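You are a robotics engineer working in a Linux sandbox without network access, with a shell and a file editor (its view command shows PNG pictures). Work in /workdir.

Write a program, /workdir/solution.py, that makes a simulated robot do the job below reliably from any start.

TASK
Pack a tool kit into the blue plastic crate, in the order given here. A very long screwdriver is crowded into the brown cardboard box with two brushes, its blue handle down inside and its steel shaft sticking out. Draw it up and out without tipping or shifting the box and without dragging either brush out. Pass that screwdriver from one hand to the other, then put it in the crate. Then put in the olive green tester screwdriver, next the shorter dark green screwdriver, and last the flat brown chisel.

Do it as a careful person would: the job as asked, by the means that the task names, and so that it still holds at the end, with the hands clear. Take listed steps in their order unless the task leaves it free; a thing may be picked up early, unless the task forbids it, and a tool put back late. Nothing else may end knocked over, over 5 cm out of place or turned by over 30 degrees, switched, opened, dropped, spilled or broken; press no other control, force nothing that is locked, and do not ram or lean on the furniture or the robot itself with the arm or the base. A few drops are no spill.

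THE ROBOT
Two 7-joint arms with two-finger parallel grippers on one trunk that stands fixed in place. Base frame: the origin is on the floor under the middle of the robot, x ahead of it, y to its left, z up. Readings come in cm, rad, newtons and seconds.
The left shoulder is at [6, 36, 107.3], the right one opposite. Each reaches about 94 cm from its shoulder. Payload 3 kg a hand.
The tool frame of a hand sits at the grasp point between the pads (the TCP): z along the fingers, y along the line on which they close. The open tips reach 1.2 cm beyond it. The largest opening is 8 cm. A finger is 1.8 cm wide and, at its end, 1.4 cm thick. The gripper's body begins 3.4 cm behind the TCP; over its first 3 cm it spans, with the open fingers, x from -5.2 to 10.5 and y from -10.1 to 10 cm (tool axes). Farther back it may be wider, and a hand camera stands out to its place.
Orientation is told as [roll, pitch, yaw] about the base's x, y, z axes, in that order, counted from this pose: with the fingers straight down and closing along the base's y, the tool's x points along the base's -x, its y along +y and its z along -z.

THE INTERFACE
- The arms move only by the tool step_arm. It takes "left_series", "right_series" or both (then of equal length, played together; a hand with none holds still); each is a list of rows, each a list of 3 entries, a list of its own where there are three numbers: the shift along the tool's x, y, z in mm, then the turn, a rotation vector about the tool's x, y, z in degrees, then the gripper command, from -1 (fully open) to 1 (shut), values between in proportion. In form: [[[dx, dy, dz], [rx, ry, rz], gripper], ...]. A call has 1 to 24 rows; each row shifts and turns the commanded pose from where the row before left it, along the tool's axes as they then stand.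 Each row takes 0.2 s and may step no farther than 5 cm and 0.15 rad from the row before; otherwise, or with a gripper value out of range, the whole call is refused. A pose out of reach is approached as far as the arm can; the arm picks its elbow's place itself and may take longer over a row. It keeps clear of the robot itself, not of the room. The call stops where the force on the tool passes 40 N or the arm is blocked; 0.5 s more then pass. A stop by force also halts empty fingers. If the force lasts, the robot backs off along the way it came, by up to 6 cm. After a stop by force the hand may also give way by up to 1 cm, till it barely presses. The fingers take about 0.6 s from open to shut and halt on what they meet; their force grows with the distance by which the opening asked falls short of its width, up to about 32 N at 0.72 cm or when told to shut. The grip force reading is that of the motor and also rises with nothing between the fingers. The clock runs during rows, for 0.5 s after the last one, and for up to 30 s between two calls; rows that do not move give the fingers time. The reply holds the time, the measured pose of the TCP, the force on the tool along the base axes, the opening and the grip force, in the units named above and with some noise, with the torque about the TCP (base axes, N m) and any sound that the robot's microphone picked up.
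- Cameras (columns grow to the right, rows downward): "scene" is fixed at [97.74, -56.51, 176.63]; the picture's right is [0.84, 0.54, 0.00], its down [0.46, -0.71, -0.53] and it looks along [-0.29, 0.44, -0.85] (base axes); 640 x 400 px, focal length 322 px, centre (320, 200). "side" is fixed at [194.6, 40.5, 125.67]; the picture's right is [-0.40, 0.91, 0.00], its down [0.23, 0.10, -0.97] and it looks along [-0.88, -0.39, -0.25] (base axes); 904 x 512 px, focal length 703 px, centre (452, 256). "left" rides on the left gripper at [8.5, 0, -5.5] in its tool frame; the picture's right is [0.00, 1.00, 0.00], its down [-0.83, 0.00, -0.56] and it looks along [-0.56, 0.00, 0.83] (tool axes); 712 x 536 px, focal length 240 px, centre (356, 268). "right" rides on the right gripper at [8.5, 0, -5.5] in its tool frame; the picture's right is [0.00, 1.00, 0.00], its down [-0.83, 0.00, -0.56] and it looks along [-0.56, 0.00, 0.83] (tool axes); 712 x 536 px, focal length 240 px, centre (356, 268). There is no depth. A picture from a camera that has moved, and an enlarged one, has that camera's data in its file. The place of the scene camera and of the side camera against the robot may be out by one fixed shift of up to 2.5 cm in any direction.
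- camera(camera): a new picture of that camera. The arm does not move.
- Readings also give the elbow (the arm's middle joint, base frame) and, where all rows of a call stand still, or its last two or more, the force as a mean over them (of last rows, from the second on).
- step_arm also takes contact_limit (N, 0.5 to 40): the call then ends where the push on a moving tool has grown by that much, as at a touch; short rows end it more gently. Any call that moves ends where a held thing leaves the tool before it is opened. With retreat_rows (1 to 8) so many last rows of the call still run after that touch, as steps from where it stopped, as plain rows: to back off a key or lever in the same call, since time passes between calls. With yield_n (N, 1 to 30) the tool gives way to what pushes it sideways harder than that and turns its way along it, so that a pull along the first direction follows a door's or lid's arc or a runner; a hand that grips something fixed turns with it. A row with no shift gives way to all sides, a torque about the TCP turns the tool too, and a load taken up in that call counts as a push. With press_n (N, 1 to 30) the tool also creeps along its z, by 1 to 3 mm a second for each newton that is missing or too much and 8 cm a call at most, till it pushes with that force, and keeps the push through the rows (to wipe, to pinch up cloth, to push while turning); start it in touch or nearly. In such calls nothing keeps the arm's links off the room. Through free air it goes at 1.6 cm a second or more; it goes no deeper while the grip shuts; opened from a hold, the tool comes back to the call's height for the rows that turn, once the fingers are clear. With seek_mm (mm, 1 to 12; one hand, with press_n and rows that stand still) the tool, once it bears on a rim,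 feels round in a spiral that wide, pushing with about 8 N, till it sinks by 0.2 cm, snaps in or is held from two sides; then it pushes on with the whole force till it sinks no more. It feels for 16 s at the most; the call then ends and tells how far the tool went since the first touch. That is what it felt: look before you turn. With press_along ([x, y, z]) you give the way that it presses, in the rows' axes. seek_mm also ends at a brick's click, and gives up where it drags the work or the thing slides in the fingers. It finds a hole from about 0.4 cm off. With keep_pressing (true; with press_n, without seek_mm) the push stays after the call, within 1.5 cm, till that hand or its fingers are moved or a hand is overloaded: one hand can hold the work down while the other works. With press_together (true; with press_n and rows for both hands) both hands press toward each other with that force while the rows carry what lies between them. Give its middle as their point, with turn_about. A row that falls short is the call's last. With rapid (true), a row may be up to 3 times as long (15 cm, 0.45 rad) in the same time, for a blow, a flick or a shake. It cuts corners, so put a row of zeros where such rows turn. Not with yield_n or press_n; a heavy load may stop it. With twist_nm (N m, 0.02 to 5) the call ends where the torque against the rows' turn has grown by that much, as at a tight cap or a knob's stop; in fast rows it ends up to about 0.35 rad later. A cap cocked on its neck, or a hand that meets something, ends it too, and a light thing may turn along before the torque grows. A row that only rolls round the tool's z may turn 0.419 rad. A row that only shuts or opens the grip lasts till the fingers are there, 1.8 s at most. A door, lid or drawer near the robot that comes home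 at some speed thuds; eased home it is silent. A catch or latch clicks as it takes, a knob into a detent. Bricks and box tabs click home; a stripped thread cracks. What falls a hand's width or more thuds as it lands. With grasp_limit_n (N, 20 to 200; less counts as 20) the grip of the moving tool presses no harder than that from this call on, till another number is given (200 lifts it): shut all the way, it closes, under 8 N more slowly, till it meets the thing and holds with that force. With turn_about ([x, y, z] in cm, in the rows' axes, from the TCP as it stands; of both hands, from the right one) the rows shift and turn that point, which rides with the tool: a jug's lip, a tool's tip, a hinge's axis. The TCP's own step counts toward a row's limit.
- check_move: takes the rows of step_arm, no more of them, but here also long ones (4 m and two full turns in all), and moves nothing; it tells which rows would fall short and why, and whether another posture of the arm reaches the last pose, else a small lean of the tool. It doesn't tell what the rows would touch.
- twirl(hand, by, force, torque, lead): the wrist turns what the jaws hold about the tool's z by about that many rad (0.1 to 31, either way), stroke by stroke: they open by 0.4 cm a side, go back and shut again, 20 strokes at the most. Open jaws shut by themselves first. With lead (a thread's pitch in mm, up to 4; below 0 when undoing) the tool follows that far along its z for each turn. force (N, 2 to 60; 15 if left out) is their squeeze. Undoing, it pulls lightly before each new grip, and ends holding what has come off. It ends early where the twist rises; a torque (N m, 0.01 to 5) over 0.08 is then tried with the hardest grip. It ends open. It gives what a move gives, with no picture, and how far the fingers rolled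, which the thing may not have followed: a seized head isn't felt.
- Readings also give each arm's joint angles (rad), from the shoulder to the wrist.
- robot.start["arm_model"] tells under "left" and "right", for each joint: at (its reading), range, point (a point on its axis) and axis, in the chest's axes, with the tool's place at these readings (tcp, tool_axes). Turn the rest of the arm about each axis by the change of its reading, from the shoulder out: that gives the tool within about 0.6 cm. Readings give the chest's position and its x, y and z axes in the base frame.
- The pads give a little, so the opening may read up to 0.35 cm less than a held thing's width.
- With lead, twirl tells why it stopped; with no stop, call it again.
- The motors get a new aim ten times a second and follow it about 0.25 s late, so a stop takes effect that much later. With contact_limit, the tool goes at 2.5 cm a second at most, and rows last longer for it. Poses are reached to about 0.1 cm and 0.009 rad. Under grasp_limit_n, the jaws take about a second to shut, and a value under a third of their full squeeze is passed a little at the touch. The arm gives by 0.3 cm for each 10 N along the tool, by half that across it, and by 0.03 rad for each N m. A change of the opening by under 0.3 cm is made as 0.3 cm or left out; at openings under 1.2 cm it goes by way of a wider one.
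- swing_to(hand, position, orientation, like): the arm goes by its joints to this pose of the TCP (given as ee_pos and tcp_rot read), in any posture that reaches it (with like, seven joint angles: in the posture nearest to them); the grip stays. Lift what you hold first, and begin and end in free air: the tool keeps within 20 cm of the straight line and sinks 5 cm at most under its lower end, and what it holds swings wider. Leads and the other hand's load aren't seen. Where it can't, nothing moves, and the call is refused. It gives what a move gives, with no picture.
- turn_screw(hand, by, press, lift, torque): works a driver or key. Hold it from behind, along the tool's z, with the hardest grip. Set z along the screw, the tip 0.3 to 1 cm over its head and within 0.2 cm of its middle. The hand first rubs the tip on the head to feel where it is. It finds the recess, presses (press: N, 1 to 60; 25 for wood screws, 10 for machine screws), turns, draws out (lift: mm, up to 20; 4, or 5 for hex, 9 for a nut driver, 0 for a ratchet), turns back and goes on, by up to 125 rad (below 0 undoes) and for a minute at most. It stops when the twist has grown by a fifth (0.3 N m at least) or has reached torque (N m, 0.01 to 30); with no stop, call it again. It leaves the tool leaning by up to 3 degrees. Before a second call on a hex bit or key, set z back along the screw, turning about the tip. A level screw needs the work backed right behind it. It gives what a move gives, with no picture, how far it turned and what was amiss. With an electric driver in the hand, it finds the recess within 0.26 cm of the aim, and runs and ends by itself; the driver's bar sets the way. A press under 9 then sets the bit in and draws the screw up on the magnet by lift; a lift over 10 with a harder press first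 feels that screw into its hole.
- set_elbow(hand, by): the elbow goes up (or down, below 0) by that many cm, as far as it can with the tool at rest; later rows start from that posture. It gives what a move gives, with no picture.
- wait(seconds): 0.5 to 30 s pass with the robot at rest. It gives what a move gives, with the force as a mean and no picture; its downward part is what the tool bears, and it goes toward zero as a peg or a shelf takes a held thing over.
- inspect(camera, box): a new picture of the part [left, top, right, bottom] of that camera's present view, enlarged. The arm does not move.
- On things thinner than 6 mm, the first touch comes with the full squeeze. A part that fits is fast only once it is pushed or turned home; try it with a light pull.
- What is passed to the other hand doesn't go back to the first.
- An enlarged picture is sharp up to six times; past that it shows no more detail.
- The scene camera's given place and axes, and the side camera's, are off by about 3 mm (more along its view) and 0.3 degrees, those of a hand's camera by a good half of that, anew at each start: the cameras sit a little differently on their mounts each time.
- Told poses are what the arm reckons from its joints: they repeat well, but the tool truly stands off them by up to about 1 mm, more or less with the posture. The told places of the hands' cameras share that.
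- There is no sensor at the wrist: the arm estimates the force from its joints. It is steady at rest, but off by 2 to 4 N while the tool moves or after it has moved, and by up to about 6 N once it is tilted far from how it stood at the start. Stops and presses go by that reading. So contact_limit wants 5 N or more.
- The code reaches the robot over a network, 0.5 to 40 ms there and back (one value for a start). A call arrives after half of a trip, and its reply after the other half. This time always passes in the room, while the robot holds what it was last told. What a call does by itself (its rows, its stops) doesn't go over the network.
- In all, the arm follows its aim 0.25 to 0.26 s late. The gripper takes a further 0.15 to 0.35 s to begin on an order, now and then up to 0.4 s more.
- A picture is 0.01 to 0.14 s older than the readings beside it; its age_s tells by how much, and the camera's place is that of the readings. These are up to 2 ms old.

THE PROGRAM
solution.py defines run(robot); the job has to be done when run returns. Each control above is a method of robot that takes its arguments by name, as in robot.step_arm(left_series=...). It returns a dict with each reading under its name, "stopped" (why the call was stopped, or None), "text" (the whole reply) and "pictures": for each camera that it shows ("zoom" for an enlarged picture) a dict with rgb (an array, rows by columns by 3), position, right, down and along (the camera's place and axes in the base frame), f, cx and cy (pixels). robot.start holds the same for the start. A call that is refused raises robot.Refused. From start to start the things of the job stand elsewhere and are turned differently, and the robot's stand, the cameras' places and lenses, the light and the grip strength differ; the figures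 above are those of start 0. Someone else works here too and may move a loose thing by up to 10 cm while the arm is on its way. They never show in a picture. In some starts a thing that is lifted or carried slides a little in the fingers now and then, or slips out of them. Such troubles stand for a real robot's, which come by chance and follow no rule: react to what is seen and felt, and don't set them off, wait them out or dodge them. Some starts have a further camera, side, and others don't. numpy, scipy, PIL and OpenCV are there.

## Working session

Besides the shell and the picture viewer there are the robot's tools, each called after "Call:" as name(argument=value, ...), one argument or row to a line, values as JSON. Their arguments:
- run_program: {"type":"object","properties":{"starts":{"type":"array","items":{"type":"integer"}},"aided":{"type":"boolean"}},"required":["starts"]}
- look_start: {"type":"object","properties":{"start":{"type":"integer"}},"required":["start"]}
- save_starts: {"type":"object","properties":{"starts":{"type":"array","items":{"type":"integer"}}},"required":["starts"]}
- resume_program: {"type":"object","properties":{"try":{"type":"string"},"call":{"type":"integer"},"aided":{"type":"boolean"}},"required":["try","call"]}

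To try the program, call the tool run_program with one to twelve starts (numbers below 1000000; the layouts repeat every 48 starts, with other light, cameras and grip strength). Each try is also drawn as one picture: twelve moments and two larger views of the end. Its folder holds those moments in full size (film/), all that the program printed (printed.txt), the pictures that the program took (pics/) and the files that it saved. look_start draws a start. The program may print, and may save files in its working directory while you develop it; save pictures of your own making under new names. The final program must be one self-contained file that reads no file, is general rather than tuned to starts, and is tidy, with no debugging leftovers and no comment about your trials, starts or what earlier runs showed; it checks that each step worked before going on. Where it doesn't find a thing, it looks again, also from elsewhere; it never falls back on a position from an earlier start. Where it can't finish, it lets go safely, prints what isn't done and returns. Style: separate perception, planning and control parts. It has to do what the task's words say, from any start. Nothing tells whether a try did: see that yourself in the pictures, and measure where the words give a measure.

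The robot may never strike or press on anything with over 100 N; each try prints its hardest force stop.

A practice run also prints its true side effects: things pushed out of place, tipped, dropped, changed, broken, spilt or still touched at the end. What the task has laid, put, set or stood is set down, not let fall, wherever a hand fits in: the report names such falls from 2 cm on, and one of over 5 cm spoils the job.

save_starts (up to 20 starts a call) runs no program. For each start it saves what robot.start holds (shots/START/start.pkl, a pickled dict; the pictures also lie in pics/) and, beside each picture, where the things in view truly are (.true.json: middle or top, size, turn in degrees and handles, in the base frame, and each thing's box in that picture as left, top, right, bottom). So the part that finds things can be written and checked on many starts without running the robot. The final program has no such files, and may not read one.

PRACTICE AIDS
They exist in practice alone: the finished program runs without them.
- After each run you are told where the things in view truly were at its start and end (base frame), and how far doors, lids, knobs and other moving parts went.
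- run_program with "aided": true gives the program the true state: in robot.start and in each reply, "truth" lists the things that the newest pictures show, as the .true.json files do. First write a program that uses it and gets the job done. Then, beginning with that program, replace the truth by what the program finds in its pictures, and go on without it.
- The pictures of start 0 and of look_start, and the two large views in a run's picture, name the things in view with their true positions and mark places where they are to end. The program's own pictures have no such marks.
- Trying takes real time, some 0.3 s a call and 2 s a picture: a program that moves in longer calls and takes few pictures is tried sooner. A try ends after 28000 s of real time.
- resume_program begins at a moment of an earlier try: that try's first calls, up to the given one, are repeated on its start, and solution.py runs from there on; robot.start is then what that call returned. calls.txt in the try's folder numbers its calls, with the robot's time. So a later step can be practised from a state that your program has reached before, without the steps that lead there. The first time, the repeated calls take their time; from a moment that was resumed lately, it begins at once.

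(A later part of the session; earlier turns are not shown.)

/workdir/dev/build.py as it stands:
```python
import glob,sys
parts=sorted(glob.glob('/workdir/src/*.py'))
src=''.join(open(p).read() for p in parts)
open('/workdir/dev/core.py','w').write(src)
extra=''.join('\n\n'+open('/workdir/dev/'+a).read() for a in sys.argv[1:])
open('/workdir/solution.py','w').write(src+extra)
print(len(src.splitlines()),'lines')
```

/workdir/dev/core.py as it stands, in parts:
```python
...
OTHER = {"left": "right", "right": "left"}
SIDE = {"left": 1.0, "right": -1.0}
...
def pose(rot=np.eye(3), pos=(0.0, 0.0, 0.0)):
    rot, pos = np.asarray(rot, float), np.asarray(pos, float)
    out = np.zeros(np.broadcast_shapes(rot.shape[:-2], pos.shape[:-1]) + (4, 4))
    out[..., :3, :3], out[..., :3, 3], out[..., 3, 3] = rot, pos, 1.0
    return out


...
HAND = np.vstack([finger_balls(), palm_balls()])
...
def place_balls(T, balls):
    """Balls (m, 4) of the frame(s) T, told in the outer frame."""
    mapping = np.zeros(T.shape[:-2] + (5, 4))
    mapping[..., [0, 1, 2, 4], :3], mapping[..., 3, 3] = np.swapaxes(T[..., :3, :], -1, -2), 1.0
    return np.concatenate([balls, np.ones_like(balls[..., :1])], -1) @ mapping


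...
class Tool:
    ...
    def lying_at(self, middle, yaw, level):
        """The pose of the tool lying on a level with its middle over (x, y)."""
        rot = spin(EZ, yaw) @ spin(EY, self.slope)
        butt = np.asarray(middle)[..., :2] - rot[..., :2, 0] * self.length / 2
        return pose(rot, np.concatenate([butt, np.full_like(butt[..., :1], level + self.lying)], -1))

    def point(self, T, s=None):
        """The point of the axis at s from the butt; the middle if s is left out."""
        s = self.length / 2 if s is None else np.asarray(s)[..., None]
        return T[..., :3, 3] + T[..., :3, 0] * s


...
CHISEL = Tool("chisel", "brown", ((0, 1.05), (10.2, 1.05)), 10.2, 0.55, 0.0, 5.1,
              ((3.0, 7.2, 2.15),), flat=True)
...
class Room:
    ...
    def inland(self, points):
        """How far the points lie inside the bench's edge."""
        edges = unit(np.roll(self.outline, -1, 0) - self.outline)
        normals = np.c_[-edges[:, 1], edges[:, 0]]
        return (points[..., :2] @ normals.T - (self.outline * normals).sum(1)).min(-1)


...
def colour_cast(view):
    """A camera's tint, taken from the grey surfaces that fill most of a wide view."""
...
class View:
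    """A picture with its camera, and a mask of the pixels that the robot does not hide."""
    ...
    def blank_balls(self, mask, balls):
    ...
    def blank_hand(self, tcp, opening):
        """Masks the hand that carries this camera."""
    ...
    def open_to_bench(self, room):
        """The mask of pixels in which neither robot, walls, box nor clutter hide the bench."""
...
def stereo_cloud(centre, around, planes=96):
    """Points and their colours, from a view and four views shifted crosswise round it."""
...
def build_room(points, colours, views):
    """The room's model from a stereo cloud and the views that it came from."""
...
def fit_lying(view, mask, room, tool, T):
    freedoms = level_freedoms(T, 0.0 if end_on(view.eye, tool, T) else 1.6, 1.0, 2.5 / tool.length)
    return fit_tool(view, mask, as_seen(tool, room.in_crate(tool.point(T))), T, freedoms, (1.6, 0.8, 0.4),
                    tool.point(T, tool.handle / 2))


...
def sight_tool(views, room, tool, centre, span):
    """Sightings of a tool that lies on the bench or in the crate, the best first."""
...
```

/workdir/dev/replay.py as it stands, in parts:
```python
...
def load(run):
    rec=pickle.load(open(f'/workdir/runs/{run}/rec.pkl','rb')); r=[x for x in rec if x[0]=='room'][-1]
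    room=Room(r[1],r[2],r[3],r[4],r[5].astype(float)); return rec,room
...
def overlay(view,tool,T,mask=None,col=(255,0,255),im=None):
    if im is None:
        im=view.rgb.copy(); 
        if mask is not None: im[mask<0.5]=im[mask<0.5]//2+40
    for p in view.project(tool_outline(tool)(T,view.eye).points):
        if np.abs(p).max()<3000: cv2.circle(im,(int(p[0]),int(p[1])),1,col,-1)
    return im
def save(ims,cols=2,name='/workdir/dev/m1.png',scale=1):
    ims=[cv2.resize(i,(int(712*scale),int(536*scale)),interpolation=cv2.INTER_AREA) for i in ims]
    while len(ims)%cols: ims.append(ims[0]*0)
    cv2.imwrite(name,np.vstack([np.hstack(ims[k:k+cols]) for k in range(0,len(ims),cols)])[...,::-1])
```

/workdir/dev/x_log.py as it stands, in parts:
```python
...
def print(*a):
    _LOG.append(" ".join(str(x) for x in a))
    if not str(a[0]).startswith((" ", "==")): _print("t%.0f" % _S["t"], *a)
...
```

View /workdir/dev/m1.png

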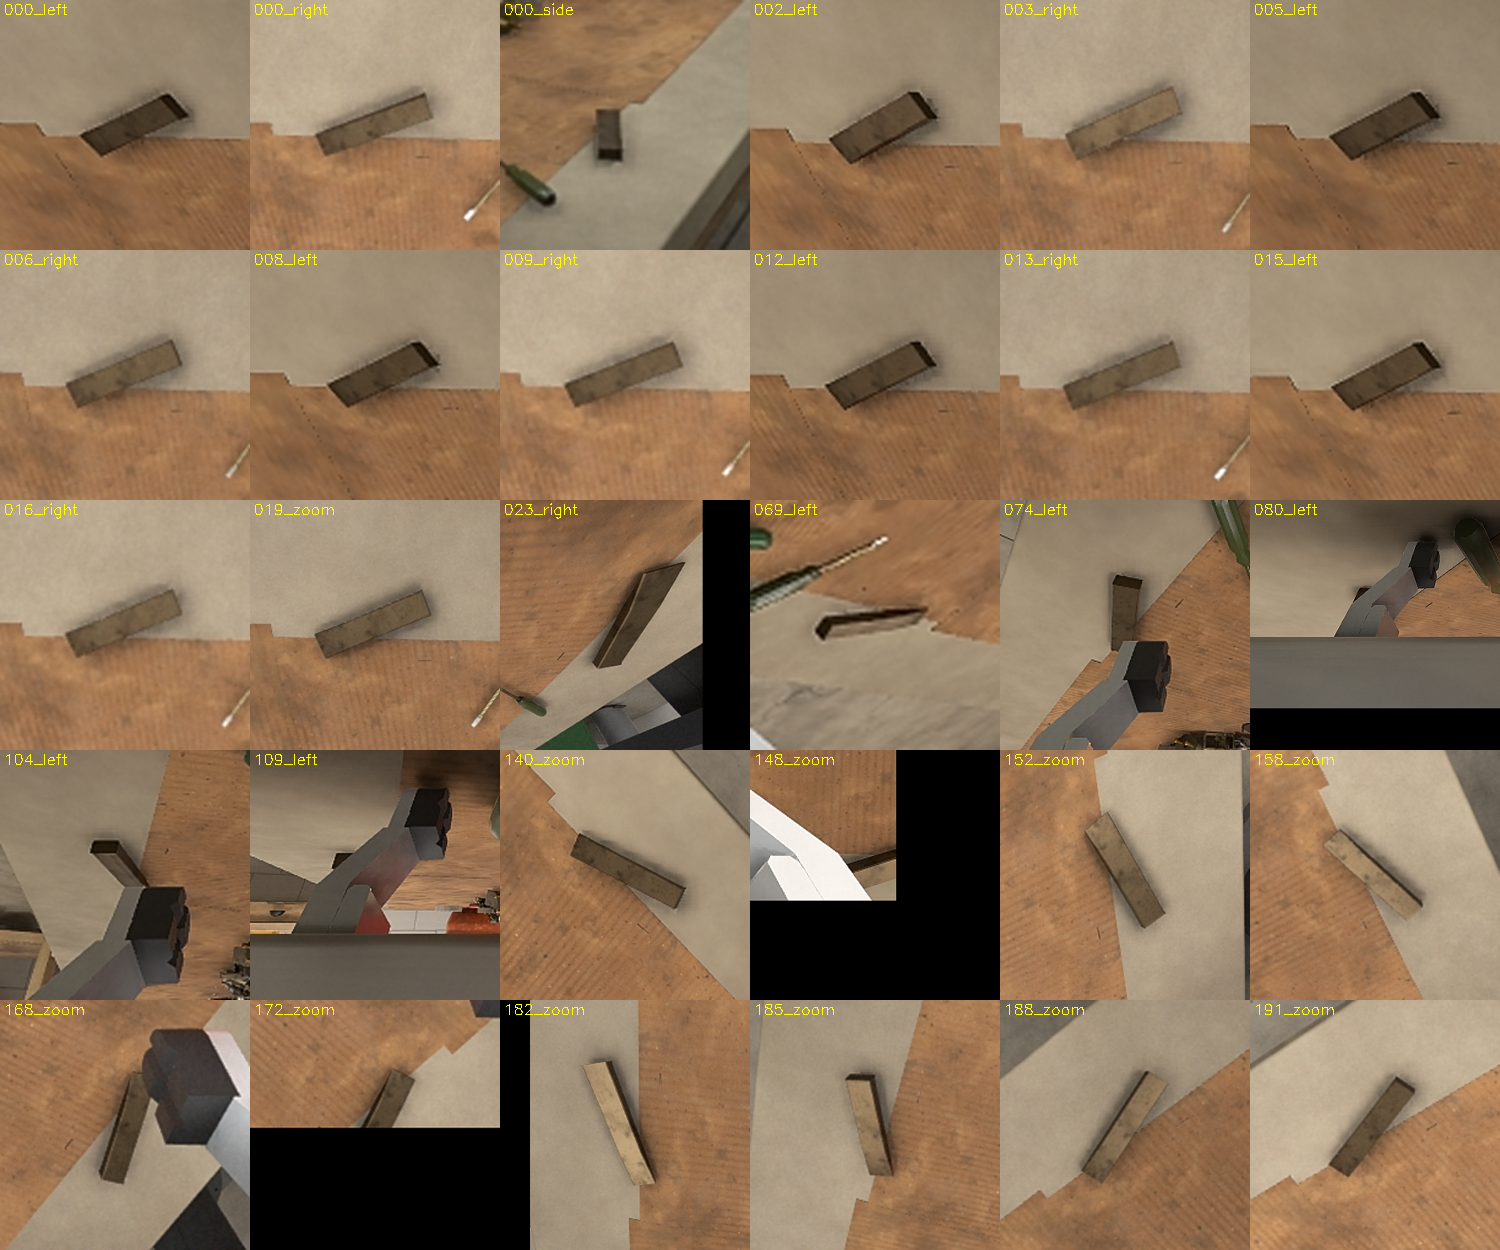

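```bash
cd /workdir; cat src/x_log.py 2>/dev/null || cat x_log.py dev/x_log.py; sed -n 270,380p src/b_perception.py; python3 dev/build.py x_log.py
```

```text
import pickle as _pk, time as _tm, functools as _ft, traceback as _tb
np.set_printoptions(precision=2, suppress=True, linewidth=200)
_print = print
_LOG = []
def print(*a):
    _LOG.append(" ".join(str(x) for x in a))
    if not str(a[0]).startswith((" ", "==")): _print("t%.0f" % _S["t"], *a)
_S = {"n": 0, "rec": [], "truth": None}
class _Proxy:
    def __init__(s, r): s._r = r; s.start = r.start; _S["truth"] = r.start.get("truth"); _S["t"] = r.start["t"]
    def __getattr__(s, name):
        f = getattr(s._r, name)
        if name == "Refused": return f
        def call(**kw):
            r = f(**kw); _S["n"] += 1
            if r.get("truth"): _S["truth"] = r["truth"]
            if "t" in r: _S["t"] = r["t"]
            if name == "step_arm":
                for h in SIDE:
                    if h + "_series" in kw:
                        print("    #%d t%.0f %s %dr%s" % (_S["n"], r["t"], h[0], len(kw[h + "_series"]), " c" if "contact_limit" in kw else ""),
                              r[h + "_ee_pos"], np.round(r[h + "_tcp_rot"], 2), "w", r[h + "_gripper_width"], "F", r[h + "_ft_force"], (r["stopped"] or "")[:110],
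                              [l[:200] for l in r["text"].splitlines() if "sound" in l.lower() or "heard" in l.lower() or "out of reach" in l] or "")
                        if "contact_limit" not in kw and hasattr(_S.get("rig"), "arms") and len(kw[h + "_series"]) > 3:
                            T = pose(Rotation.from_euler("xyz", r[h + "_tcp_rot"]).as_matrix() @ FINGERS_DOWN, r[h + "_ee_pos"])
                            _S["rec"].append(("posture", h, T, r[h + "_joint angles"], r[h + "_elbow"]))
            elif name in ("camera", "inspect"): print("    #%d %s" % (_S["n"], name), kw)
            else: print("    #%d %s" % (_S["n"], name), kw, r["stopped"])
            return r
        return call
def _slim(v):
    return dict(eye=v.eye, matrix=v.matrix, focal=v.focal, rgb=cv2.imencode(".png", v.rgb)[1], clear=np.packbits(v.clear > 0), cast=getattr(v, "cast", 0))
_vi = View.__init__
def _vinit(self, picture, cast=0.0): _vi(self, picture, cast); self.cast = cast
View.__init__ = _vinit
def _true(tool):
    for t in _S["truth"] or []:
        n = t["name"]
        if (n == "screwdriver" and tool is (LONG if t["size"][0] > 20 else SHORT)) or (n == "tester screwdriver" and tool is TESTER) or (n == "cold chisel" and tool is CHISEL):
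            return t["centre"], t["yaw"], t["tilt"]
def _wrap(owner, name, after=None):
    f = owner[name] if isinstance(owner, dict) else getattr(owner, name)
    @_ft.wraps(f)
    def g(*a, **k):
        t0 = _tm.process_time()
        if after is None: print("==", name, *[x.name for x in a if isinstance(x, Tool)])
        out = f(*a, **k)
        if after: after(out, _tm.process_time() - t0, *a, **k)
        return out
    if isinstance(owner, dict): owner[name] = g
    else: setattr(owner, name, g)
def _desc(tool, s): return "%s %.0f s%.2f e%.2f v%.2f" % (tool.point(s.pose), np.degrees(heading(s.pose)), s.score, s.edges, s.shown)
def _a_sight(out, dt, views, room, tool, centre, span, expected=None):
    print("  sight", tool.name, " | ".join(_desc(tool, s) for s in out[:3]), "true", _true(tool), "%.1fs" % dt)
    _S["rec"].append(("sight", [_slim(v) for v in views], dict(level=room.level, crate=room.crate.copy(), tools={t.name: T.copy() for t, T in room.tools.items()}), tool.name, centre, span, expected, _true(tool)))
def _a_again(out, dt, view, room, tool, T):
    print("  again", tool.name, " | ".join(_desc(tool, s) for s in out[:3]), "expected", tool.point(T), "true", _true(tool), "%.1fs" % dt)
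    _S["rec"].append(("again", [_slim(view)], dict(level=room.level, crate=room.crate.copy(), tools={t.name: T.copy() for t, T in room.tools.items()}), tool.name, T, _true(tool)))
_wrap(globals(), "sight_again", _a_again)
def _a_held(out, dt, view, hold, tcp, *a):
    views = [view]
    if out is not None: print("  held", hold.tool.name, "expected", hold.tool.point(tcp @ hold.grip), "seen", _desc(hold.tool, out), "turn %.1f" % np.degrees(gap(out.pose, tcp @ hold.grip)[1]), "true", _true(hold.tool), "%.1fs" % dt)
    _S["rec"].append(("held", [_slim(v) for v in views], hold.hand, hold.tool.name, hold.grip.copy(), tcp, _true(hold.tool)))
_ll = Job.last_look
def _last_look(self, hand, tool, T):
    f = globals()["fit_lying"]
    def g(view, mask, room, tool, T):
        out = f(view, mask, room, tool, T)
        print("  last", tool.name, _desc(tool, out), "expected", tool.point(T), "true", _true(tool))
        _S["rec"].append(("last", [_slim(view)], dict(level=room.level, crate=room.crate.copy(), tools={t.name: T.copy() for t, T in room.tools.items()}), tool.name, T, _true(tool)))
        return out
    globals()["fit_lying"] = g
    try: return _ll(self, hand, tool, T)
    finally: globals()["fit_lying"] = f
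Job.last_look = _last_look
def _a_room(room, dt, *a):
    print("  room level %.2f crate" % room.level, room.crate[:2, 3], "%.1f" % np.degrees(heading(room.crate)), "box", None if room.box is None else (room.box[:2, 3], round(np.degrees(heading(room.box)))), len(room.clutter), "%.0fs" % dt)
    _S["rec"].append(("room", room.level, room.outline, room.crate.copy(), None if room.box is None else room.box.copy(), room.clutter.astype(np.float32)))
_wrap(globals(), "sight_tool", _a_sight); _wrap(globals(), "sight_held", _a_held); _wrap(globals(), "build_room", _a_room)
def _a_stand(out, dt, views, room, tool, T):
    print("  standing", _desc(tool, out), "axis", out.pose[:3, 0], "true", _true(tool), "%.1fs" % dt)
    if _S.get("stood") is not views[0]: _S["rec"].append(("standing", [_slim(v) for v in views], T, _true(tool)))
    _S["stood"] = views[0]
_wrap(globals(), "fit_standing", _a_stand)
def _a_same(out, dt, view, earlier, points):
    pixels = view.project(points); pixels = pixels[sample(view.clear * earlier.clear, pixels) > 0.99]
    print("  unchanged", out, len(pixels), len(pixels) > 5 and np.corrcoef([sample(v.log, pixels).ravel() for v in (view, earlier)])[0, 1])
_wrap(globals(), "unchanged", _a_same)
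for _n in ("fetch", "draw_out", "push", "untangle", "hand_over", "stow", "lay_nearer", "recover", "finish"): _wrap(Job, _n)
_wrap(Planner, "search", lambda out, dt, s, c, b, what, *h: print("  plan", what, out[0], "cost %.1f %.1fs" % (out[1], dt)))
_wrap(Planner, "nudge", lambda out, dt, *a: print("  plan nudge", out.hand, out.way, "%.1fs" % dt))
_wrap(Planner, "route", lambda out, dt, s, hand, *a: print("  route", hand, len(out), "%.1fs" % dt))
def _a_moved(out, dt, job):
    print("  crate moved", out, "%.1fs" % dt, "match %.2f" % _S.get("match", -1), [(t["name"], t.get("centre")) for t in _S["truth"] or [] if t["name"] in ("box", "plastic crate")])
_wrap(Job, "crate_moved", _a_moved); _wrap(globals(), "crate_match", lambda out, dt, *a: _S.update(match=out))
_wrap(Rig, "__init__", lambda out, dt, s, r: _S.update(rig=s))
_run = run
def run(robot):
    try: _run(_Proxy(robot))
    except Exception: print(_tb.format_exc())
    _pk.dump(_S["rec"], open("rec.pkl", "wb"))
    open("log.txt", "w").write("\n".join(_LOG) + "\n")
    if share < 0.25:
        raise Setback("the crate was not found")
    crate = pose(spin(EZ, yaw), (*middle, level))
    crate, share = fit_crate(views, crate)
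    if not share > 0.3:
        raise Setback("the crate's outline does not fit")
    loose = ~(blue & within(points, crate, CRATE_SIZE, 4.0))
    handle = points[loose & blue & (height < 5)]
    if len(handle):
        loose &= (height > 5) | (spatial.cKDTree(handle).query(points, distance_upper_bound=2.0)[0] > 2.0)
    rim = loose & ~blue & (np.abs(height - BOX_SIZE[2] + 0.4) < 1.2)
    share, middle, yaw = find_rim(points[rim], *BOX_SIZE[:2] - 0.6)
    box = pose(spin(EZ, yaw), (*middle, level)) if share > 0.3 else None
    return Room(level, outline, crate, box, find_clutter(points[loose], level, crate, box))


# ---- outline fitting --------------------------------------------------------

LEAST_EDGES, SURE_EDGES = 0.28, 0.62
LEAST_SCORE, SURE_SCORE = 0.33, 0.45
BARE_SHAFT = 11.0
STEPS = 41
MIDDLE = STEPS // 2


@dataclass
class Outline:
    """Points on a thing's outline as seen from one eye."""
    points: np.ndarray
    normals: np.ndarray
    parts: np.ndarray     # which side or end each point belongs to
    tinted: np.ndarray    # whether the thing's own colour lies just inside the point


def contrast(difference):
    return np.linalg.norm(difference, axis=-1) + 1.5 * np.std(difference, axis=-1)


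def edge_profiles(view, mask, line, colour, reach):
    """How much each outline point looks like an edge at each shift along its normal,
    and whether the point is in view."""
    rays = line.points - view.eye
    half = np.maximum(0.9 * np.linalg.norm(rays, axis=1)[:, None] / view.focal, max(reach / 18, 0.05))
    tangents = unit(np.cross(line.normals, rays))[:, None]
    shifts = np.linspace(-reach, reach, STEPS)

    def look(image, across):
        places = line.points[:, None] + line.normals[:, None] * (shifts + across)[..., None]
        return sum(sample(image, view.project(places + tangents * d)) for d in (-0.15, 0, 0.15)) / 3

    step = contrast(look(view.log, -half) - look(view.log, half))
    edge = step / (step + 0.18)
    if line.tinted.any():
        inner, outer = (colour_match(look(view.log, side * 1.6 * half), colour) for side in (-1, 1))
        edge = np.where(line.tinted[:, None], (edge + np.maximum(inner - outer, 0)) / 2, edge)
    clear = look(mask, 0 * half) > 0.99
    return edge * clear, clear[:, MIDDLE] & (view.depth(line.points) > 1)


def fit_outline(views, masks, outline, colour, T, pivot, freedoms, reaches):
    """Moves the pose T within its freedoms till its outline lies on the pictures' edges.

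    A freedom is a shift and a turn about the pivot, sized to the range that is searched."""
    freedoms = np.asarray(freedoms, float)
    trials = np.random.default_rng(0).normal(0, 0.45, (1500, len(freedoms)))
    for reach in reaches:
        scale = reach / reaches[0]
        tables, slopes = [], []
        for view, mask in zip(views, masks):
            line = outline(T, view.eye)
            edge, seen = edge_profiles(view, mask, line, colour, reach)
            tables.append(edge[seen])
            slopes.append((np.c_[line.normals, np.cross(line.points - pivot, line.normals)] @ freedoms.T)[seen])
        table, slope = np.vstack(tables), np.vstack(slopes) * scale / reach * MIDDLE
        table[:, [0, -1]] = 0
        best = np.zeros(len(freedoms))
        for spread in (1.0, 0.35, 0.12):
            tried = np.vstack([best, best + trials * spread])
            index = np.clip(np.rint(tried @ slope.T).astype(int) + MIDDLE, 0, STEPS - 1)
            total = table[np.arange(len(table)), index].sum(1)
            best = tried[np.argmax(total - 0.01 * total.max() * (tried ** 2).sum(1))]
        move = best * scale @ freedoms
        T = pose(spin(move[3:]), pivot + move[:3]) @ shifted(T, -pivot)
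        pivot = pivot + move[:3]
    return T


def outline_match(views, masks, outline, colour, T, slack):
    """For each part of an outline that is in view, how far its edges stand out from
    their surroundings; and the share of the outline that the first view shows."""
    shifts = np.linspace(-1.2, 1.2, STEPS)
    parts, matches, shown = [], [], []
    for view, mask in zip(views, masks):
        line = outline(T, view.eye)
        edge, seen = edge_profiles(view, mask, line, colour, 1.2)
        match = edge[:, np.abs(shifts) < slack].max(1) - 0.7 * edge[:, shifts > slack + 0.4].mean(1)
        parts.append(line.parts[seen])
        matches.append(match[seen])
        shown.append(seen.mean())
    parts, matches = np.concatenate(parts), np.concatenate(matches)
    return {k: matches[parts == k].mean() for k in np.unique(parts) if np.sum(parts == k) > 2}, shown[0]


def level_freedoms(T, along, across, turn):
    forward = spin(EZ, heading(T))
    return [np.r_[forward[:, 0] * along, 0, 0, 0], np.r_[forward[:, 1] * across, 0, 0, 0],
            np.r_[0, 0, 0, EZ * turn]]


def crate_outline(T, eye):
    """The crate's outer edges as they stand against the bench: the rim's, or the foot's."""
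2346 linescat: x_log.py: No such file or directory
```

Call:
run_program(
  starts=[1013],
  aided=true,
)

```text
start 1013: the program ran to its end; ended at 461 s after 176 calls; force stops 0; side effects: none; picture: runs/040_start1013/film.png
truly, at the start (base frame, cm): screwdriver middle [81.7, -25.6, 76.1], turned -90.0 degrees; resale crate top [95.4, 30.0, 76.2], turned -176.0 degrees; tester screwdriver middle [67.1, -21.7, 75.7], turned -36.0 degrees; screwdriver middle [68.5, -9.5, 75.8], turned 98.0 degrees; cold chisel middle [63.1, -34.0, 75.5], turned -70.0 degrees; box middle [102.7, -12.0, 82.5], turned 47.0 degrees
truly, at the end (base frame, cm): screwdriver middle [95.8, 28.5, 77.2], turned -16.0 degrees; resale crate top [95.4, 30.0, 76.2], turned -176.0 degrees; tester screwdriver middle [86.4, 23.8, 76.9], turned -10.0 degrees; screwdriver middle [86.9, 32.9, 76.9], turned 158.0 degrees; cold chisel middle [85.4, 26.6, 76.7], turned 170.0 degrees; box middle [102.7, -12.0, 82.5], turned 47.0 degrees
t137 The long screwdriver is in the crate.
t192 The tester screwdriver is in the crate.
t293 The short screwdriver is in the crate.
t325 Setback: the right hand closed to 1.3 cm, not to 2.1 cm.
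t344 Setback: the chisel is not where it was seen.
t453 The chisel is in the crate.
```

```bash
cd /workdir; grep -v "^    #" runs/040_start1013/log.txt | cut -c1-260
```

```text
  room level 75.28 crate [95.1  29.72] 4.5 box (array([102.75, -12.  ]), 44) 20294 9s
  sight long screwdriver [ 81.7  -25.77  76.28] -90 s0.65 e0.70 v1.00 | [ 81.69 -25.8   76.28] -90 s0.65 e0.70 v1.00 | [ 81.49 -25.37  76.28] -90 s0.62 e0.69 v0.78 true ([81.7, -25.6, 76.1], -90.0, 2) 0.3s
  sight tester screwdriver [ 67.07 -22.03  75.99] -36 s0.69 e0.74 v0.78 | [ 67.06 -21.31  75.99] -37 s0.66 e0.75 v0.71 | [ 91.42 -44.88  75.99] 141 s0.16 e0.26 v0.77 true ([67.1, -21.7, 75.7], -36.0, 0) 0.2s
  sight short screwdriver [68.47 -9.82 76.04] 98 s0.68 e0.71 v1.00 | [68.39 -9.42 76.04] 98 s0.61 e0.66 v1.00 | [ 69.01 -14.02  76.04] -83 s0.33 e0.54 v1.00 true ([68.5, -9.5, 75.8], 98.0, 0) 0.2s
  sight chisel [ 62.95 -34.16  75.83] 109 s0.49 e0.52 v1.00 | [ 58.19 -37.9   75.83] 3 s0.13 e0.24 v1.00 | [ 57.76 -43.75  75.83] 173 s0.10 e0.20 v1.00 true ([63.1, -34.0, 75.5], -70.0, 1) 3.9s
== fetch long screwdriver
  plan take the long screwdriver [21.09 -0.69  0.66  0.   58.54 13.04 19.66 -1.42 -0.02 -0.81  0.45] cost 11.8 1.5s
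  plan take the long screwdriver [ 22.25  -1.     0.45  -0.    75.29 -17.    -1.4    0.02  -0.02   0.  ] cost 4.5 1.2s
  route left 1 0.1s
  route right 1 0.1s
  again long screwdriver [ 81.56 -25.57  76.28] -90 s0.64 e0.64 v0.88 expected [ 81.7  -25.77  76.28] true ([81.7, -25.6, 76.1], -90.0, 2) 0.0s
  last long screwdriver [ 81.55 -25.44  76.01] -90 s0.45 e0.64 v0.46 expected [ 81.56 -25.57  76.01] true ([81.7, -25.6, 76.1], -90.0, 2)
== hand_over
  plan pass the long screwdriver [ 64.33 -16.51  12.17  -1.29  -0.4    0.5    0.3 ] cost 5.4 1.3s
  route right 1 0.1s
  route left 2 0.1s
  held long screwdriver expected [ 66.42 -23.64  87.2 ] seen [ 66.34 -23.94  86.82] -71 s0.67 e0.76 v0.67 turn 6.6 true ([66.3, -23.7, 87.0], -71.0, 23) 0.1s
  route left 1 0.1s
== stow
  crate moved False 0.0s match 0.84 [('box', [102.7, -12.0, 82.5])]
  plan lay the long screwdriver in the crate [-11.92   1.98  -0.38   0.04  -0.08  -0.33] cost 3.2 0.3s
  plan look [ 83.24 -18.71 114.37   1.3   -0.79] cost 1.4 0.2s
  route right 2 0.0s
  route left 2 0.3s
  crate moved False 0.0s match 0.84 [('box', [102.7, -12.0, 82.5]), ('plastic crate', [95.4, 30.0, 83.5])]
  held long screwdriver expected [ 95.33  26.98 102.49] seen [ 95.26  27.   102.62] -17 s0.74 e0.83 v0.83 turn 0.3 true ([95.2, 27.1, 102.6], -17.0, 48) 0.1s
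  again long screwdriver [94.9  27.62 77.21] -17 s0.70 e0.70 v0.64 expected [95.33 26.94 77.21] true ([95.4, 27.4, 77.2], -18.0, 68) 0.0s
  crate moved False 0.0s match 0.84 [('box', [102.7, -12.0, 82.5]), ('plastic crate', [95.4, 30.0, 83.5])]
The long screwdriver is in the crate.
== fetch tester screwdriver
  plan take the tester screwdriver [ 2.79  0.14 -0.3   0.14 -8.25 -3.14 -2.33  0.28  0.1   0.96] cost 4.9 1.1s
  route right 1 0.1s
  route left 1 0.1s
  again tester screwdriver [ 67.22 -21.93  75.71] -36 s0.76 e0.76 v1.00 expected [ 67.07 -22.03  75.71] true ([67.1, -21.7, 75.7], -36.0, 0) 0.0s
  last tester screwdriver [ 67.23 -21.89  75.68] -36 s0.59 e0.69 v1.00 expected [ 67.22 -21.93  75.68] true ([67.1, -21.7, 75.7], -36.0, 0)
== stow
  crate moved False 0.0s match 0.84 [('box', [102.7, -12.0, 82.5])]
  plan lay the tester screwdriver in the crate [-11.05  -3.1   -0.2   -0.25   0.22  -3.79] cost 3.3 0.4s
  route left 2 0.5s
  crate moved False 0.0s match 0.83 [('box', [102.7, -12.0, 82.5]), ('plastic crate', [95.4, 30.0, 83.5])]
  again tester screwdriver [86.57 25.24 76.88] -5 s0.65 e0.65 v1.00 expected [87.03 25.11 76.88] true ([86.7, 25.4, 76.9], -6.0, 23) 0.1s
  crate moved False 0.0s match 0.83 [('box', [102.7, -12.0, 82.5]), ('plastic crate', [95.4, 30.0, 83.5])]
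The tester screwdriver is in the crate.
== fetch short screwdriver
  plan take the short screwdriver [ 1.92 -0.79  0.39 -0.21 -5.55  2.33  1.63 -0.16 -0.08  1.65] cost 10.5 1.1s
  plan take the short screwdriver [ 2.83  0.18  0.06  0.   67.47 -1.4   1.23 -0.06  0.04  0.  ] cost 0.2 1.5s
  plan take the short screwdriver [ 3.09 -0.17  0.01  0.   66.51 -0.83  1.24  0.03 -0.    0.  ] cost 0.2 1.5s
  route left 2 0.1s
  route right 1 0.1s
  again short screwdriver [68.53 -9.5  75.73] 98 s0.67 e0.67 v1.00 expected [68.47 -9.82 75.73] true ([68.5, -9.5, 75.8], 98.0, 0) 0.0s
  last short screwdriver [68.49 -9.11 75.78] 97 s0.64 e0.67 v1.00 expected [68.53 -9.5  75.78] true ([68.5, -9.5, 75.8], 98.0, 0)
== lay_nearer
  plan lay the short screwdriver on the bench [67.31 -9.74  1.7   0.01 -0.    0.  ] cost 0.2 0.7s
  route right 1 0.1s
== fetch short screwdriver
  plan take the short screwdriver [ 1.64  0.4  -0.07  0.24 -7.04  3.07  0.8  -0.13  0.04  0.53] cost 5.5 1.1s
  route right 1 0.1s
  route left 1 0.1s
  again short screwdriver [67.02 -7.89 75.78] 98 s0.66 e0.66 v1.00 expected [67.   -7.68 75.78] true ([67.3, -7.7, 75.7], 98.0, 23) 0.0s
  last short screwdriver [66.9  -7.85 75.76] 98 s0.33 e0.58 v1.00 expected [67.02 -7.89 75.76] true ([67.3, -7.7, 75.7], 98.0, 23)
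== stow
  crate moved False 0.0s match 0.84 [('box', [102.7, -12.0, 82.5])]
  plan lay the short screwdriver in the crate [-5.73  1.12  2.4  -0.05  0.31 -0.06] cost 4.5 0.4s
  route left 2 0.3s
  crate moved False 0.0s match 0.86 [('box', [102.7, -12.0, 82.5]), ('plastic crate', [95.4, 30.0, 83.5])]
  again short screwdriver [86.79 32.44 76.96] 151 s0.70 e0.70 v1.00 expected [86.93 32.29 76.96] true ([86.9, 32.7, 76.9], 151.0, 23) 0.0s
  crate moved False 0.0s match 0.86 [('box', [102.7, -12.0, 82.5]), ('plastic crate', [95.4, 30.0, 83.5])]
The short screwdriver is in the crate.
== fetch chisel
  plan take the chisel [ 5.    0.68 -0.12  0.   68.82  0.87 -2.11  0.01  0.02  0.  ] cost 0.3 1.2s
  route left 1 0.0s
  route right 1 0.1s
  again chisel [ 63.01 -34.22  75.55] 110 s0.56 e0.60 v1.00 expected [ 62.95 -34.16  75.55] true ([63.1, -34.0, 75.5], -70.0, 1) 0.0s
  last chisel [ 62.68 -34.3   75.57] 89 s0.25 e0.35 v1.00 expected [ 63.01 -34.22  75.57] true ([60.0, -43.5, 75.5], -76.0, 1)
Setback: the right hand closed to 1.3 cm, not to 2.1 cm.
== recover
== fetch chisel
  plan take the chisel [ 5.01  0.29 -0.13 -0.   65.37  4.28 -1.57 -0.01  0.03  0.  ] cost 0.3 1.4s
  route right 1 0.1s
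  sight chisel [ 77.35 -33.74  75.55] 101 s0.20 e0.21 v1.00 | [ 77.78 -36.13  75.55] 97 s0.19 e0.21 v1.00 | [ 59.03 -31.74  75.55] 6 s0.10 e0.16 v1.00 true ([60.0, -43.5, 75.5], -76.0, 1) 0.7s
  again chisel [ 77.35 -33.74  75.55] 101 s0.20 e0.21 v1.00 | [ 77.78 -36.13  75.55] 97 s0.19 e0.21 v1.00 | [ 63.02 -33.47  75.55] 89 s0.15 e0.25 v1.00 expected [ 63.01 -34.22  75.55] true ([60.0, -43.5, 75.5], -76.0, 1) 0.8s
Setback: the chisel is not where it was seen.
== recover
== fetch chisel
  plan look [ 61.51  -8.14 117.73  -1.47  -0.06] cost 3.5 0.2s
  plan look [ 64.38 -37.09 102.63  -1.15   0.56] cost 0.4 0.2s
  route right 1 0.1s
  sight chisel [ 60.02 -43.64  75.55] 104 s0.48 e0.51 v1.00 | [ 57.74 -47.72  75.55] -177 s0.22 e0.30 v0.82 | [ 89.39 -14.9   75.55] 89 s0.21 e0.25 v1.00 true ([60.0, -43.5, 75.5], -76.0, 1) 1.5s
  plan take the chisel [ 4.96  0.03 -0.16 -0.   67.39  1.22 -1.76  0.    0.01  0.  ] cost 0.3 1.8s
  route right 1 0.1s
  again chisel [ 59.95 -43.68  75.55] 104 s0.60 e0.63 v1.00 expected [ 60.02 -43.64  75.55] true ([60.0, -43.5, 75.5], -76.0, 1) 0.0s
  last chisel [ 59.91 -43.32  75.56] 104 s0.69 e0.71 v1.00 expected [ 59.95 -43.68  75.56] true ([60.0, -43.5, 75.5], -76.0, 1)
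== lay_nearer
  plan lay the chisel on the bench [ 66.07 -11.5    1.82   0.01   0.     0.  ] cost 0.7 0.7s
  route right 1 0.1s
== fetch chisel
  plan take the chisel [ 5.45  0.13 -0.11 -0.44 -7.42 -3.78 -2.4   0.25  0.08  0.89] cost 8.2 1.2s
  route right 1 0.1s
  route left 1 0.1s
  again chisel [ 65.77 -10.71  75.56] 105 s0.53 e0.57 v1.00 expected [ 66.   -11.33  75.56] true ([66.0, -11.2, 75.5], -76.0, 1) 0.0s
  last chisel [ 66.15 -10.66  75.52] 106 s0.48 e0.52 v1.00 expected [ 65.77 -10.71  75.52] true ([66.0, -11.2, 75.5], -76.0, 1)
== stow
  crate moved False 0.0s match 0.84 [('box', [102.7, -12.0, 82.5])]
  plan lay the chisel in the crate [-9.23 -2.57 -0.32 -0.1   0.02  1.26] cost 5.4 0.4s
  route left 3 0.5s
  crate moved False 0.0s match 0.83 [('box', [102.7, -12.0, 82.5]), ('plastic crate', [95.4, 30.0, 83.5])]
  again chisel [85.75 26.3  76.72] -10 s0.47 e0.58 v1.00 expected [85.67 26.51 76.72] true ([85.4, 26.6, 76.7], 170.0, 1) 0.0s
  crate moved False 0.0s match 0.83 [('box', [102.7, -12.0, 82.5]), ('plastic crate', [95.4, 30.0, 83.5])]
The chisel is in the crate.
== finish
  route left 2 0.1s
```

```bash
cd /workdir; sed -n 1,140p src/d_control.py; grep -n "def search_places" -A32 src/c_planning.py; grep -n "def inland" -B3 -A12 src/a_models.py; head -30 runs/039_start1013/calls.txt | cut -c1-200
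```

```text
# =============================================================================
# Control
# =============================================================================

class Rig:
    """Moves the arms, works the grippers and takes pictures; keeps the newest readings."""
    MOST_ROWS = 24
    TOUCH = 7.0

    def __init__(self, robot):
        self.robot, self.reading = robot, robot.start
        chest = pose(np.array(robot.start["chest axes"]).T, robot.start["chest position"])
        self.arms = {hand: Arm(hand, robot.start["arm_model"][hand], chest) for hand in SIDE}
        self.asked = {hand: FULL_OPENING for hand in SIDE}
        self.mishaps = []
        self.casts = dict.fromkeys((*SIDE, "scene"), 0.0)
        self.casts = {camera: colour_cast(self.view(camera, robot.start)) for camera in self.casts}
        self.first_views = {camera: self.view(camera, robot.start) for camera in self.casts}
        self.first_poses = {hand: self.tcp(hand) for hand in SIDE}

    def tcp(self, hand):
        rot = Rotation.from_euler("xyz", self.reading[hand + "_tcp_rot"]).as_matrix()
        return pose(rot @ FINGERS_DOWN, self.reading[hand + "_ee_pos"])

    def opening(self, hand):
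        return self.reading[hand + "_gripper_width"]

    def body(self, hand):
        return self.arms[hand].body(self.tcp(hand), self.opening(hand))

    def view(self, camera, reply):
        """A camera's picture in a reply, with the robot masked out."""
        pictures = reply["pictures"]
        view = View(pictures["zoom" if "zoom" in pictures else camera], self.casts[camera])
        for hand in SIDE:
            if hand == camera:
                view.blank_hand(self.tcp(hand), self.opening(hand))
            else:
                view.blank_balls(view.clear, self.body(hand) + (0, 0, 0, 0 if camera in SIDE else 2))
        return view

    def look(self, camera):
        return self.view(camera, self.robot.camera(camera=camera))

    def look_closely(self, hand, points):
        """A view from a hand's camera, enlarged to show the given points."""
        first, since = self.first_views[hand], self.first_poses[hand] @ inverse(self.tcp(hand))
        size = np.array(first.size)
        pixels = np.clip(first.project(carry(since, points)), 0, size)
        extent = size * np.clip((np.ptp(pixels, axis=0) / size).max(), 0.17, 0.95)
        corner = np.clip((pixels.min(0) + pixels.max(0) - extent) / 2, 0, size - extent)
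        box = np.r_[corner, corner + extent].astype(int).tolist()
        return self.view(hand, self.robot.inspect(camera=hand, box=box))

    def rows(self, hand, poses):
        """The rows that lead a hand from the first of the poses through the others."""
        steps = inverse(poses[:-1]) @ poses[1:]
        turns = Rotation.from_matrix(steps[:, :3, :3]).as_rotvec(degrees=True)
        grip = 1 - 2 * self.asked[hand] / FULL_OPENING
        return [[(10 * step[:3, 3]).tolist(), turn.tolist(), grip] for step, turn in zip(steps, turns)]

    def leg(self, hand, goal):
        """Coordinates of the hand as it stands and of a goal, less than a half turn apart."""
        start, goal = coordinates(self.tcp(hand)), coordinates(goal)
        goal[5] = start[5] + wrap(goal[5] - start[5])
        return start, goal

    def command(self, control, **arguments):
        """Calls a control of the robot and tells why it was stopped, if it was."""
        try:
            self.reading = control(**arguments)
        except self.robot.Refused as refusal:
            raise Setback(f"a move was refused: {refusal}") from refusal
        return self.reading["stopped"]

    def send(self, series, **limits):
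        return self.command(self.robot.step_arm, **{hand + "_series": rows for hand, rows in series.items()}, **limits)

    def stray(self, hand):
        """How far an elbow is from where the arm's model has it."""
        return np.linalg.norm(self.body(hand)[Arm.ELBOW, :3] - self.reading[hand + "_elbow"])

    def lift_elbow(self, hand):
        if self.stray(hand) > 6:
            with suppress(Setback):
                self.command(self.robot.set_elbow, hand=hand, by=30)

    def unwind(self, hand):
        """Rolls a hand to the middle of its last joint's range."""
        model = self.robot.start["arm_model"][hand]
        way = np.sign(np.dot(model["axis"][6], model["tool_axes"][2]))
        by = way * (np.mean(model["range"][6]) - self.reading[hand + "_joint angles"][6])
        self.glide({hand: self.tcp(hand) @ pose(spin(EZ, by))})

    def resume_posture(self, hand):
        """Takes an arm by its joints to the kind of posture that it started in; the hand ends where it is."""
        like = [*self.robot.start[hand + "_joint angles"][:6], self.reading[hand + "_joint angles"][6]]
        self.command(self.robot.swing_to, hand=hand, position=self.reading[hand + "_ee_pos"],
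                     orientation=self.reading[hand + "_tcp_rot"], like=like)

    def glide(self, goals, pace=1.0):
        """Takes one hand or both straight to their goals, easing in and out."""
        while True:
            legs = {hand: self.leg(hand, goal) for hand, goal in goals.items()}
            need = max(np.max(leg_size(*leg) / (3.0, 0.095)) for leg in legs.values()) / pace + 1
            parts = int(np.ceil(need / self.MOST_ROWS))
            t = np.linspace(0, 1, int(np.ceil(need / parts)) + 1)[:, None]
            poses = {hand: from_coordinates(a + (b - a) * t * t * (3 - 2 * t) / parts) for hand, (a, b) in legs.items()}
            stopped = self.send({hand: self.rows(hand, poses[hand]) for hand in goals})
            if stopped:
                raise Setback(f"a move was stopped: {stopped}")
            for hand in goals:
                distance, angle = gap(self.tcp(hand), poses[hand][-1])
                if distance > 1.5 or angle > 0.12:
                    raise Setback(f"the {hand} hand fell short")
            if parts == 1:
                return

    def feel(self, hand, goal, step=0.5):
        """Takes a hand slowly toward a goal; tells why it stopped on the way, if it did."""
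        a, b = self.leg(hand, goal)
        count = np.clip(np.ceil(np.max(leg_size(a, b) / (step, 0.05))), 1, self.MOST_ROWS)
        poses = from_coordinates(np.linspace(a, b, int(count) + 1))
        opening = self.opening(hand)
        stopped = self.send({hand: self.rows(hand, poses)}, contact_limit=self.TOUCH)
        if self.opening(hand) < 0.75 * opening and not self.asked[hand]:
            raise Setback(f"the {hand} hand lost what it held")
        return stopped

    def creep(self, hand, goal, tolerance=0.25):
        """Takes a hand slowly to a goal and tells whether it got there. A touch that holds it up
        twice running, farther from the goal than the tolerance, is a setback."""
        for _ in range(4):
            before = gap(self.tcp(hand), goal)[0]
            stopped = self.feel(hand, goal)
            left = gap(self.tcp(hand), goal)[0]
            if left < (0.25 if stopped else 0.5):
                return True
507:    def search_places(self, last_seen):
508-        """Places at which to look for a tool: where it was last seen, then all over the bench."""
509-        places = np.column_stack(combinations((58.0, 84.0), np.arange(-44.0, 45, 22)))
510-        places = np.vstack([self.room.crate[:2, 3], places[self.room.inland(places) > -5]])
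511-        centre = (60, 0) if last_seen is None else last_seen[:2]
512-        places = sorted(places, key=lambda place: np.linalg.norm(place - centre))
513-        return [np.r_[place, self.room.level] for place in [centre] * 2 + places * 2]
514-
515-    def side_view(self, now, hold, tcp, other):
516-        """A pose from which the free hand sees the held tool from the side."""
517-        points = hold.tool.point(tcp @ hold.grip, np.linspace(0, hold.tool.length, 7))
518-
519-        def flaw(eye, lines):
520-            rays = points.mean(0) - eye
521-            hidden = block_distance(lines, backed(tcp, 30), np.array([7, 21, 26.6])).min(0) < 0.5
522-            return (4 * hidden.mean(-1) + 4 * (1 - np.abs(unit(rays) @ tcp[:3, 1])) ** 2
523-                    + (np.linalg.norm(rays, axis=1) / 50 - 0.9) ** 2)
524-
525-        return self.viewpoint(OTHER[hold.hand], now, points, other, flaw)[0]
526-
527-    # ---- routes -------------------------------------------------------------
528-
529-    def route_slacks(self, hand, poses, opening, hold, swing, other):
530-        body = place_balls(poses, hand_balls(opening))
531-        if hold:
532-            body = np.concatenate([body, hold.balls(poses, swing)], -2)
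533-        everything = np.concatenate([body, self.arms[hand].posture(poses)[0]], -2)
534-        free = [self.clearance(body) - 1.0, self.headroom(body) - 1.0, body[..., 0].min(-1) - 22,
535-                self.tool_clearance(body, hold and hold.tool) - 0.5, separation(everything, other) - 2.0]
536-        return np.concatenate([self.slacks(hand, poses, opening), np.stack(free, -1)], -1)
537-
538-    def hazard(self, hold, poses):
539-        """How badly a tool would land if it fell: far, by a wall or near the bench's edge."""
435-        """Height of the surface under the points."""
436-        return self.level + CRATE_FLOOR * self.in_crate(points)
437-
438:    def inland(self, points):
439-        """How far the points lie inside the bench's edge."""
440-        edges = unit(np.roll(self.outline, -1, 0) - self.outline)
441-        normals = np.c_[-edges[:, 1], edges[:, 0]]
442-        return (points[..., :2] @ normals.T - (self.outline * normals).sum(1)).min(-1)
1 2.1 s step_arm
2 2.1 s camera
3 2.2 s camera
4 3.5 s step_arm
5 3.6 s camera
6 3.6 s camera
7 4.8 s step_arm
8 4.8 s camera
9 4.9 s camera
10 6.3 s step_arm
11 6.3 s camera
12 6.3 s camera
13 7.7 s step_arm
14 7.8 s camera
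15 7.8 s camera
16 25.3 s inspect
17 25.4 s inspect
18 43.5 s step_arm
19 48.3 s step_arm
20 48.3 s camera
21 49.4 s step_arm
22 53.3 s step_arm
23 55.9 s step_arm
24 56.8 s step_arm
25 56.8 s camera
26 58.0 s step_arm
27 58.8 s step_arm
28 60.7 s step_arm
29 65.5 s step_arm
30 70.7 s step_arm
```

```bash
cd /workdir; cat > dev/picreplay.py <<'E'
"""rebuild views from a try's pics/ folder"""
import sys,json,glob,os
sys.path.insert(0,'/workdir/dev')
from replay import *
from PIL import Image
def pic(f):
    j=json.load(open(f[:-4]+'.json')); j['rgb']=np.array(Image.open(f).convert('RGB')); return j
def tcp_of(j):
    r,d,a=(np.array(j[k]) for k in('right','down','along'))
    B=np.c_[r,d,a]; Bt=np.c_[[0,1,0],[-0.83,0,-0.56],[-0.56,0,0.83]]
    R=Rotation.from_matrix(B@np.linalg.inv(Bt)).as_matrix()
    return pose(R,np.array(j['position'])-R@[8.5,0,-5.5])
def hview(f,cast=0.0,opening=8.0):
    j=pic(f); v=View(j,cast); v.blank_hand(tcp_of(j),opening); return v
def survey(run):
    d=f'/workdir/runs/{run}/pics/'
    casts={h:colour_cast(hview(d+f'000_{h}.png')) for h in SIDE}
    views={h:[hview(f,casts[h]) for f in sorted(glob.glob(d+f'*_{h}.png'))[1:6]] for h in SIDE}
    for h in SIDE:
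        for k,v in enumerate(views[h]):
            o=tcp_of(pic(sorted(glob.glob(d+f'*_{OTHER[h]}.png'))[1+k]))
            v.blank_balls(v.clear,place_balls(o,HAND))
    points,colours=zip(*(stereo_cloud(c[-1],c[:-1]) for c in views.values()))
    return casts,views,np.vstack(points),build_room(np.vstack(points),np.vstack(colours),views['left'][::2]+views['right'][-1:])
E
cat > /tmp/a.py <<'E'
from picreplay import *
run='039_start1013'
casts,views,pts,room=survey(run)
pickle.dump((casts,room,pts),open('/tmp/r1013.pkl','wb'))
print(casts,room.level,room.outline,room.inland(np.array([63.1,-34.0])))
d=f'/workdir/runs/{run}/pics/'
ims=[]
for f,h in (('017_zoom','left'),('019_zoom','right')):
    v=hview(d+f+'.png',casts[h]); 
    s=sight_tool([v],room,CHISEL,np.array([60,0,room.level]),np.array([40,55]))
    print([(CHISEL.point(x.pose),round(x.score,2),round(x.edges,2)) for x in s])
    T=CHISEL.lying_at(np.array([63.1,-34.0]),np.radians(110),room.level)
    m=v.open_to_bench(room)
    x=fit_lying(v,m,room,CHISEL,T); print('true',x)
    ims.append(overlay(v,CHISEL,x.pose,m))
save(ims)
E
dev/py /tmp/a.py
```

```text
{'left': array([ 0.1 ,  0.03, -0.1 ], dtype=float32), 'right': array([ 0.1 ,  0.02, -0.1 ], dtype=float32)} 74.51565992438316 [[113.  -1.]
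 [111.  37.]
 [109.  41.]
 [104.  46.]
 [ 74.  48.]
 [ 69.  48.]
 [ 53.  47.]
 [ 52.  24.]
 [ 52. -62.]
 [ 53. -66.]
 [ 62. -80.]
 [ 68. -80.]
 [ 83. -77.]
 [ 90. -73.]
 [103. -50.]] 11.100000000000001
[(array([87.87, 34.77, 76.27]), np.float32(0.0), np.float32(0.53)), (array([93.41, 36.14, 76.27]), np.float32(0.0), np.float32(0.32)), (array([93.22, 33.48, 76.27]), np.float32(0.0), np.float32(0.62)), (array([89.22, 38.64, 76.27]), np.float32(0.0), np.float32(0.59)), (array([90.77, 30.7 , 76.27]), np.float32(0.0), np.float32(0.43))]
true Sighting(pose=array([[ -0.34,  -0.94,   0.  ,  64.84],
       [  0.94,  -0.34,   0.  , -38.79],
       [  0.  ,   0.  ,   1.  ,  75.07],
       [  0.  ,   0.  ,   0.  ,   1.  ]]), score=0.0, edges=0.0, shown=0.0, shaft=0)
[(array([ 58.17, -19.51,  75.07]), np.float32(0.14), np.float32(0.23)), (array([ 57.85, -44.08,  75.07]), np.float32(0.12), np.float32(0.23)), (array([ 57.69, -48.42,  75.07]), np.float32(0.12), np.float32(0.24)), (array([ 57.84, -55.21,  75.07]), np.float32(0.11), np.float32(0.21)), (array([ 83.04, -11.69,  75.07]), np.float32(0.0), np.float32(0.51))]
true Sighting(pose=array([[ -0.32,  -0.95,   0.  ,  64.55],
       [  0.95,  -0.32,   0.  , -38.98],
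       [  0.  ,   0.  ,   1.  ,  75.07],
       [  0.  ,   0.  ,   0.  ,   1.  ]]), score=np.float32(0.53419614), edges=np.float32(0.5344757), shown=np.float64(0.4107142857142857), shaft=np.float32(0.0))
```

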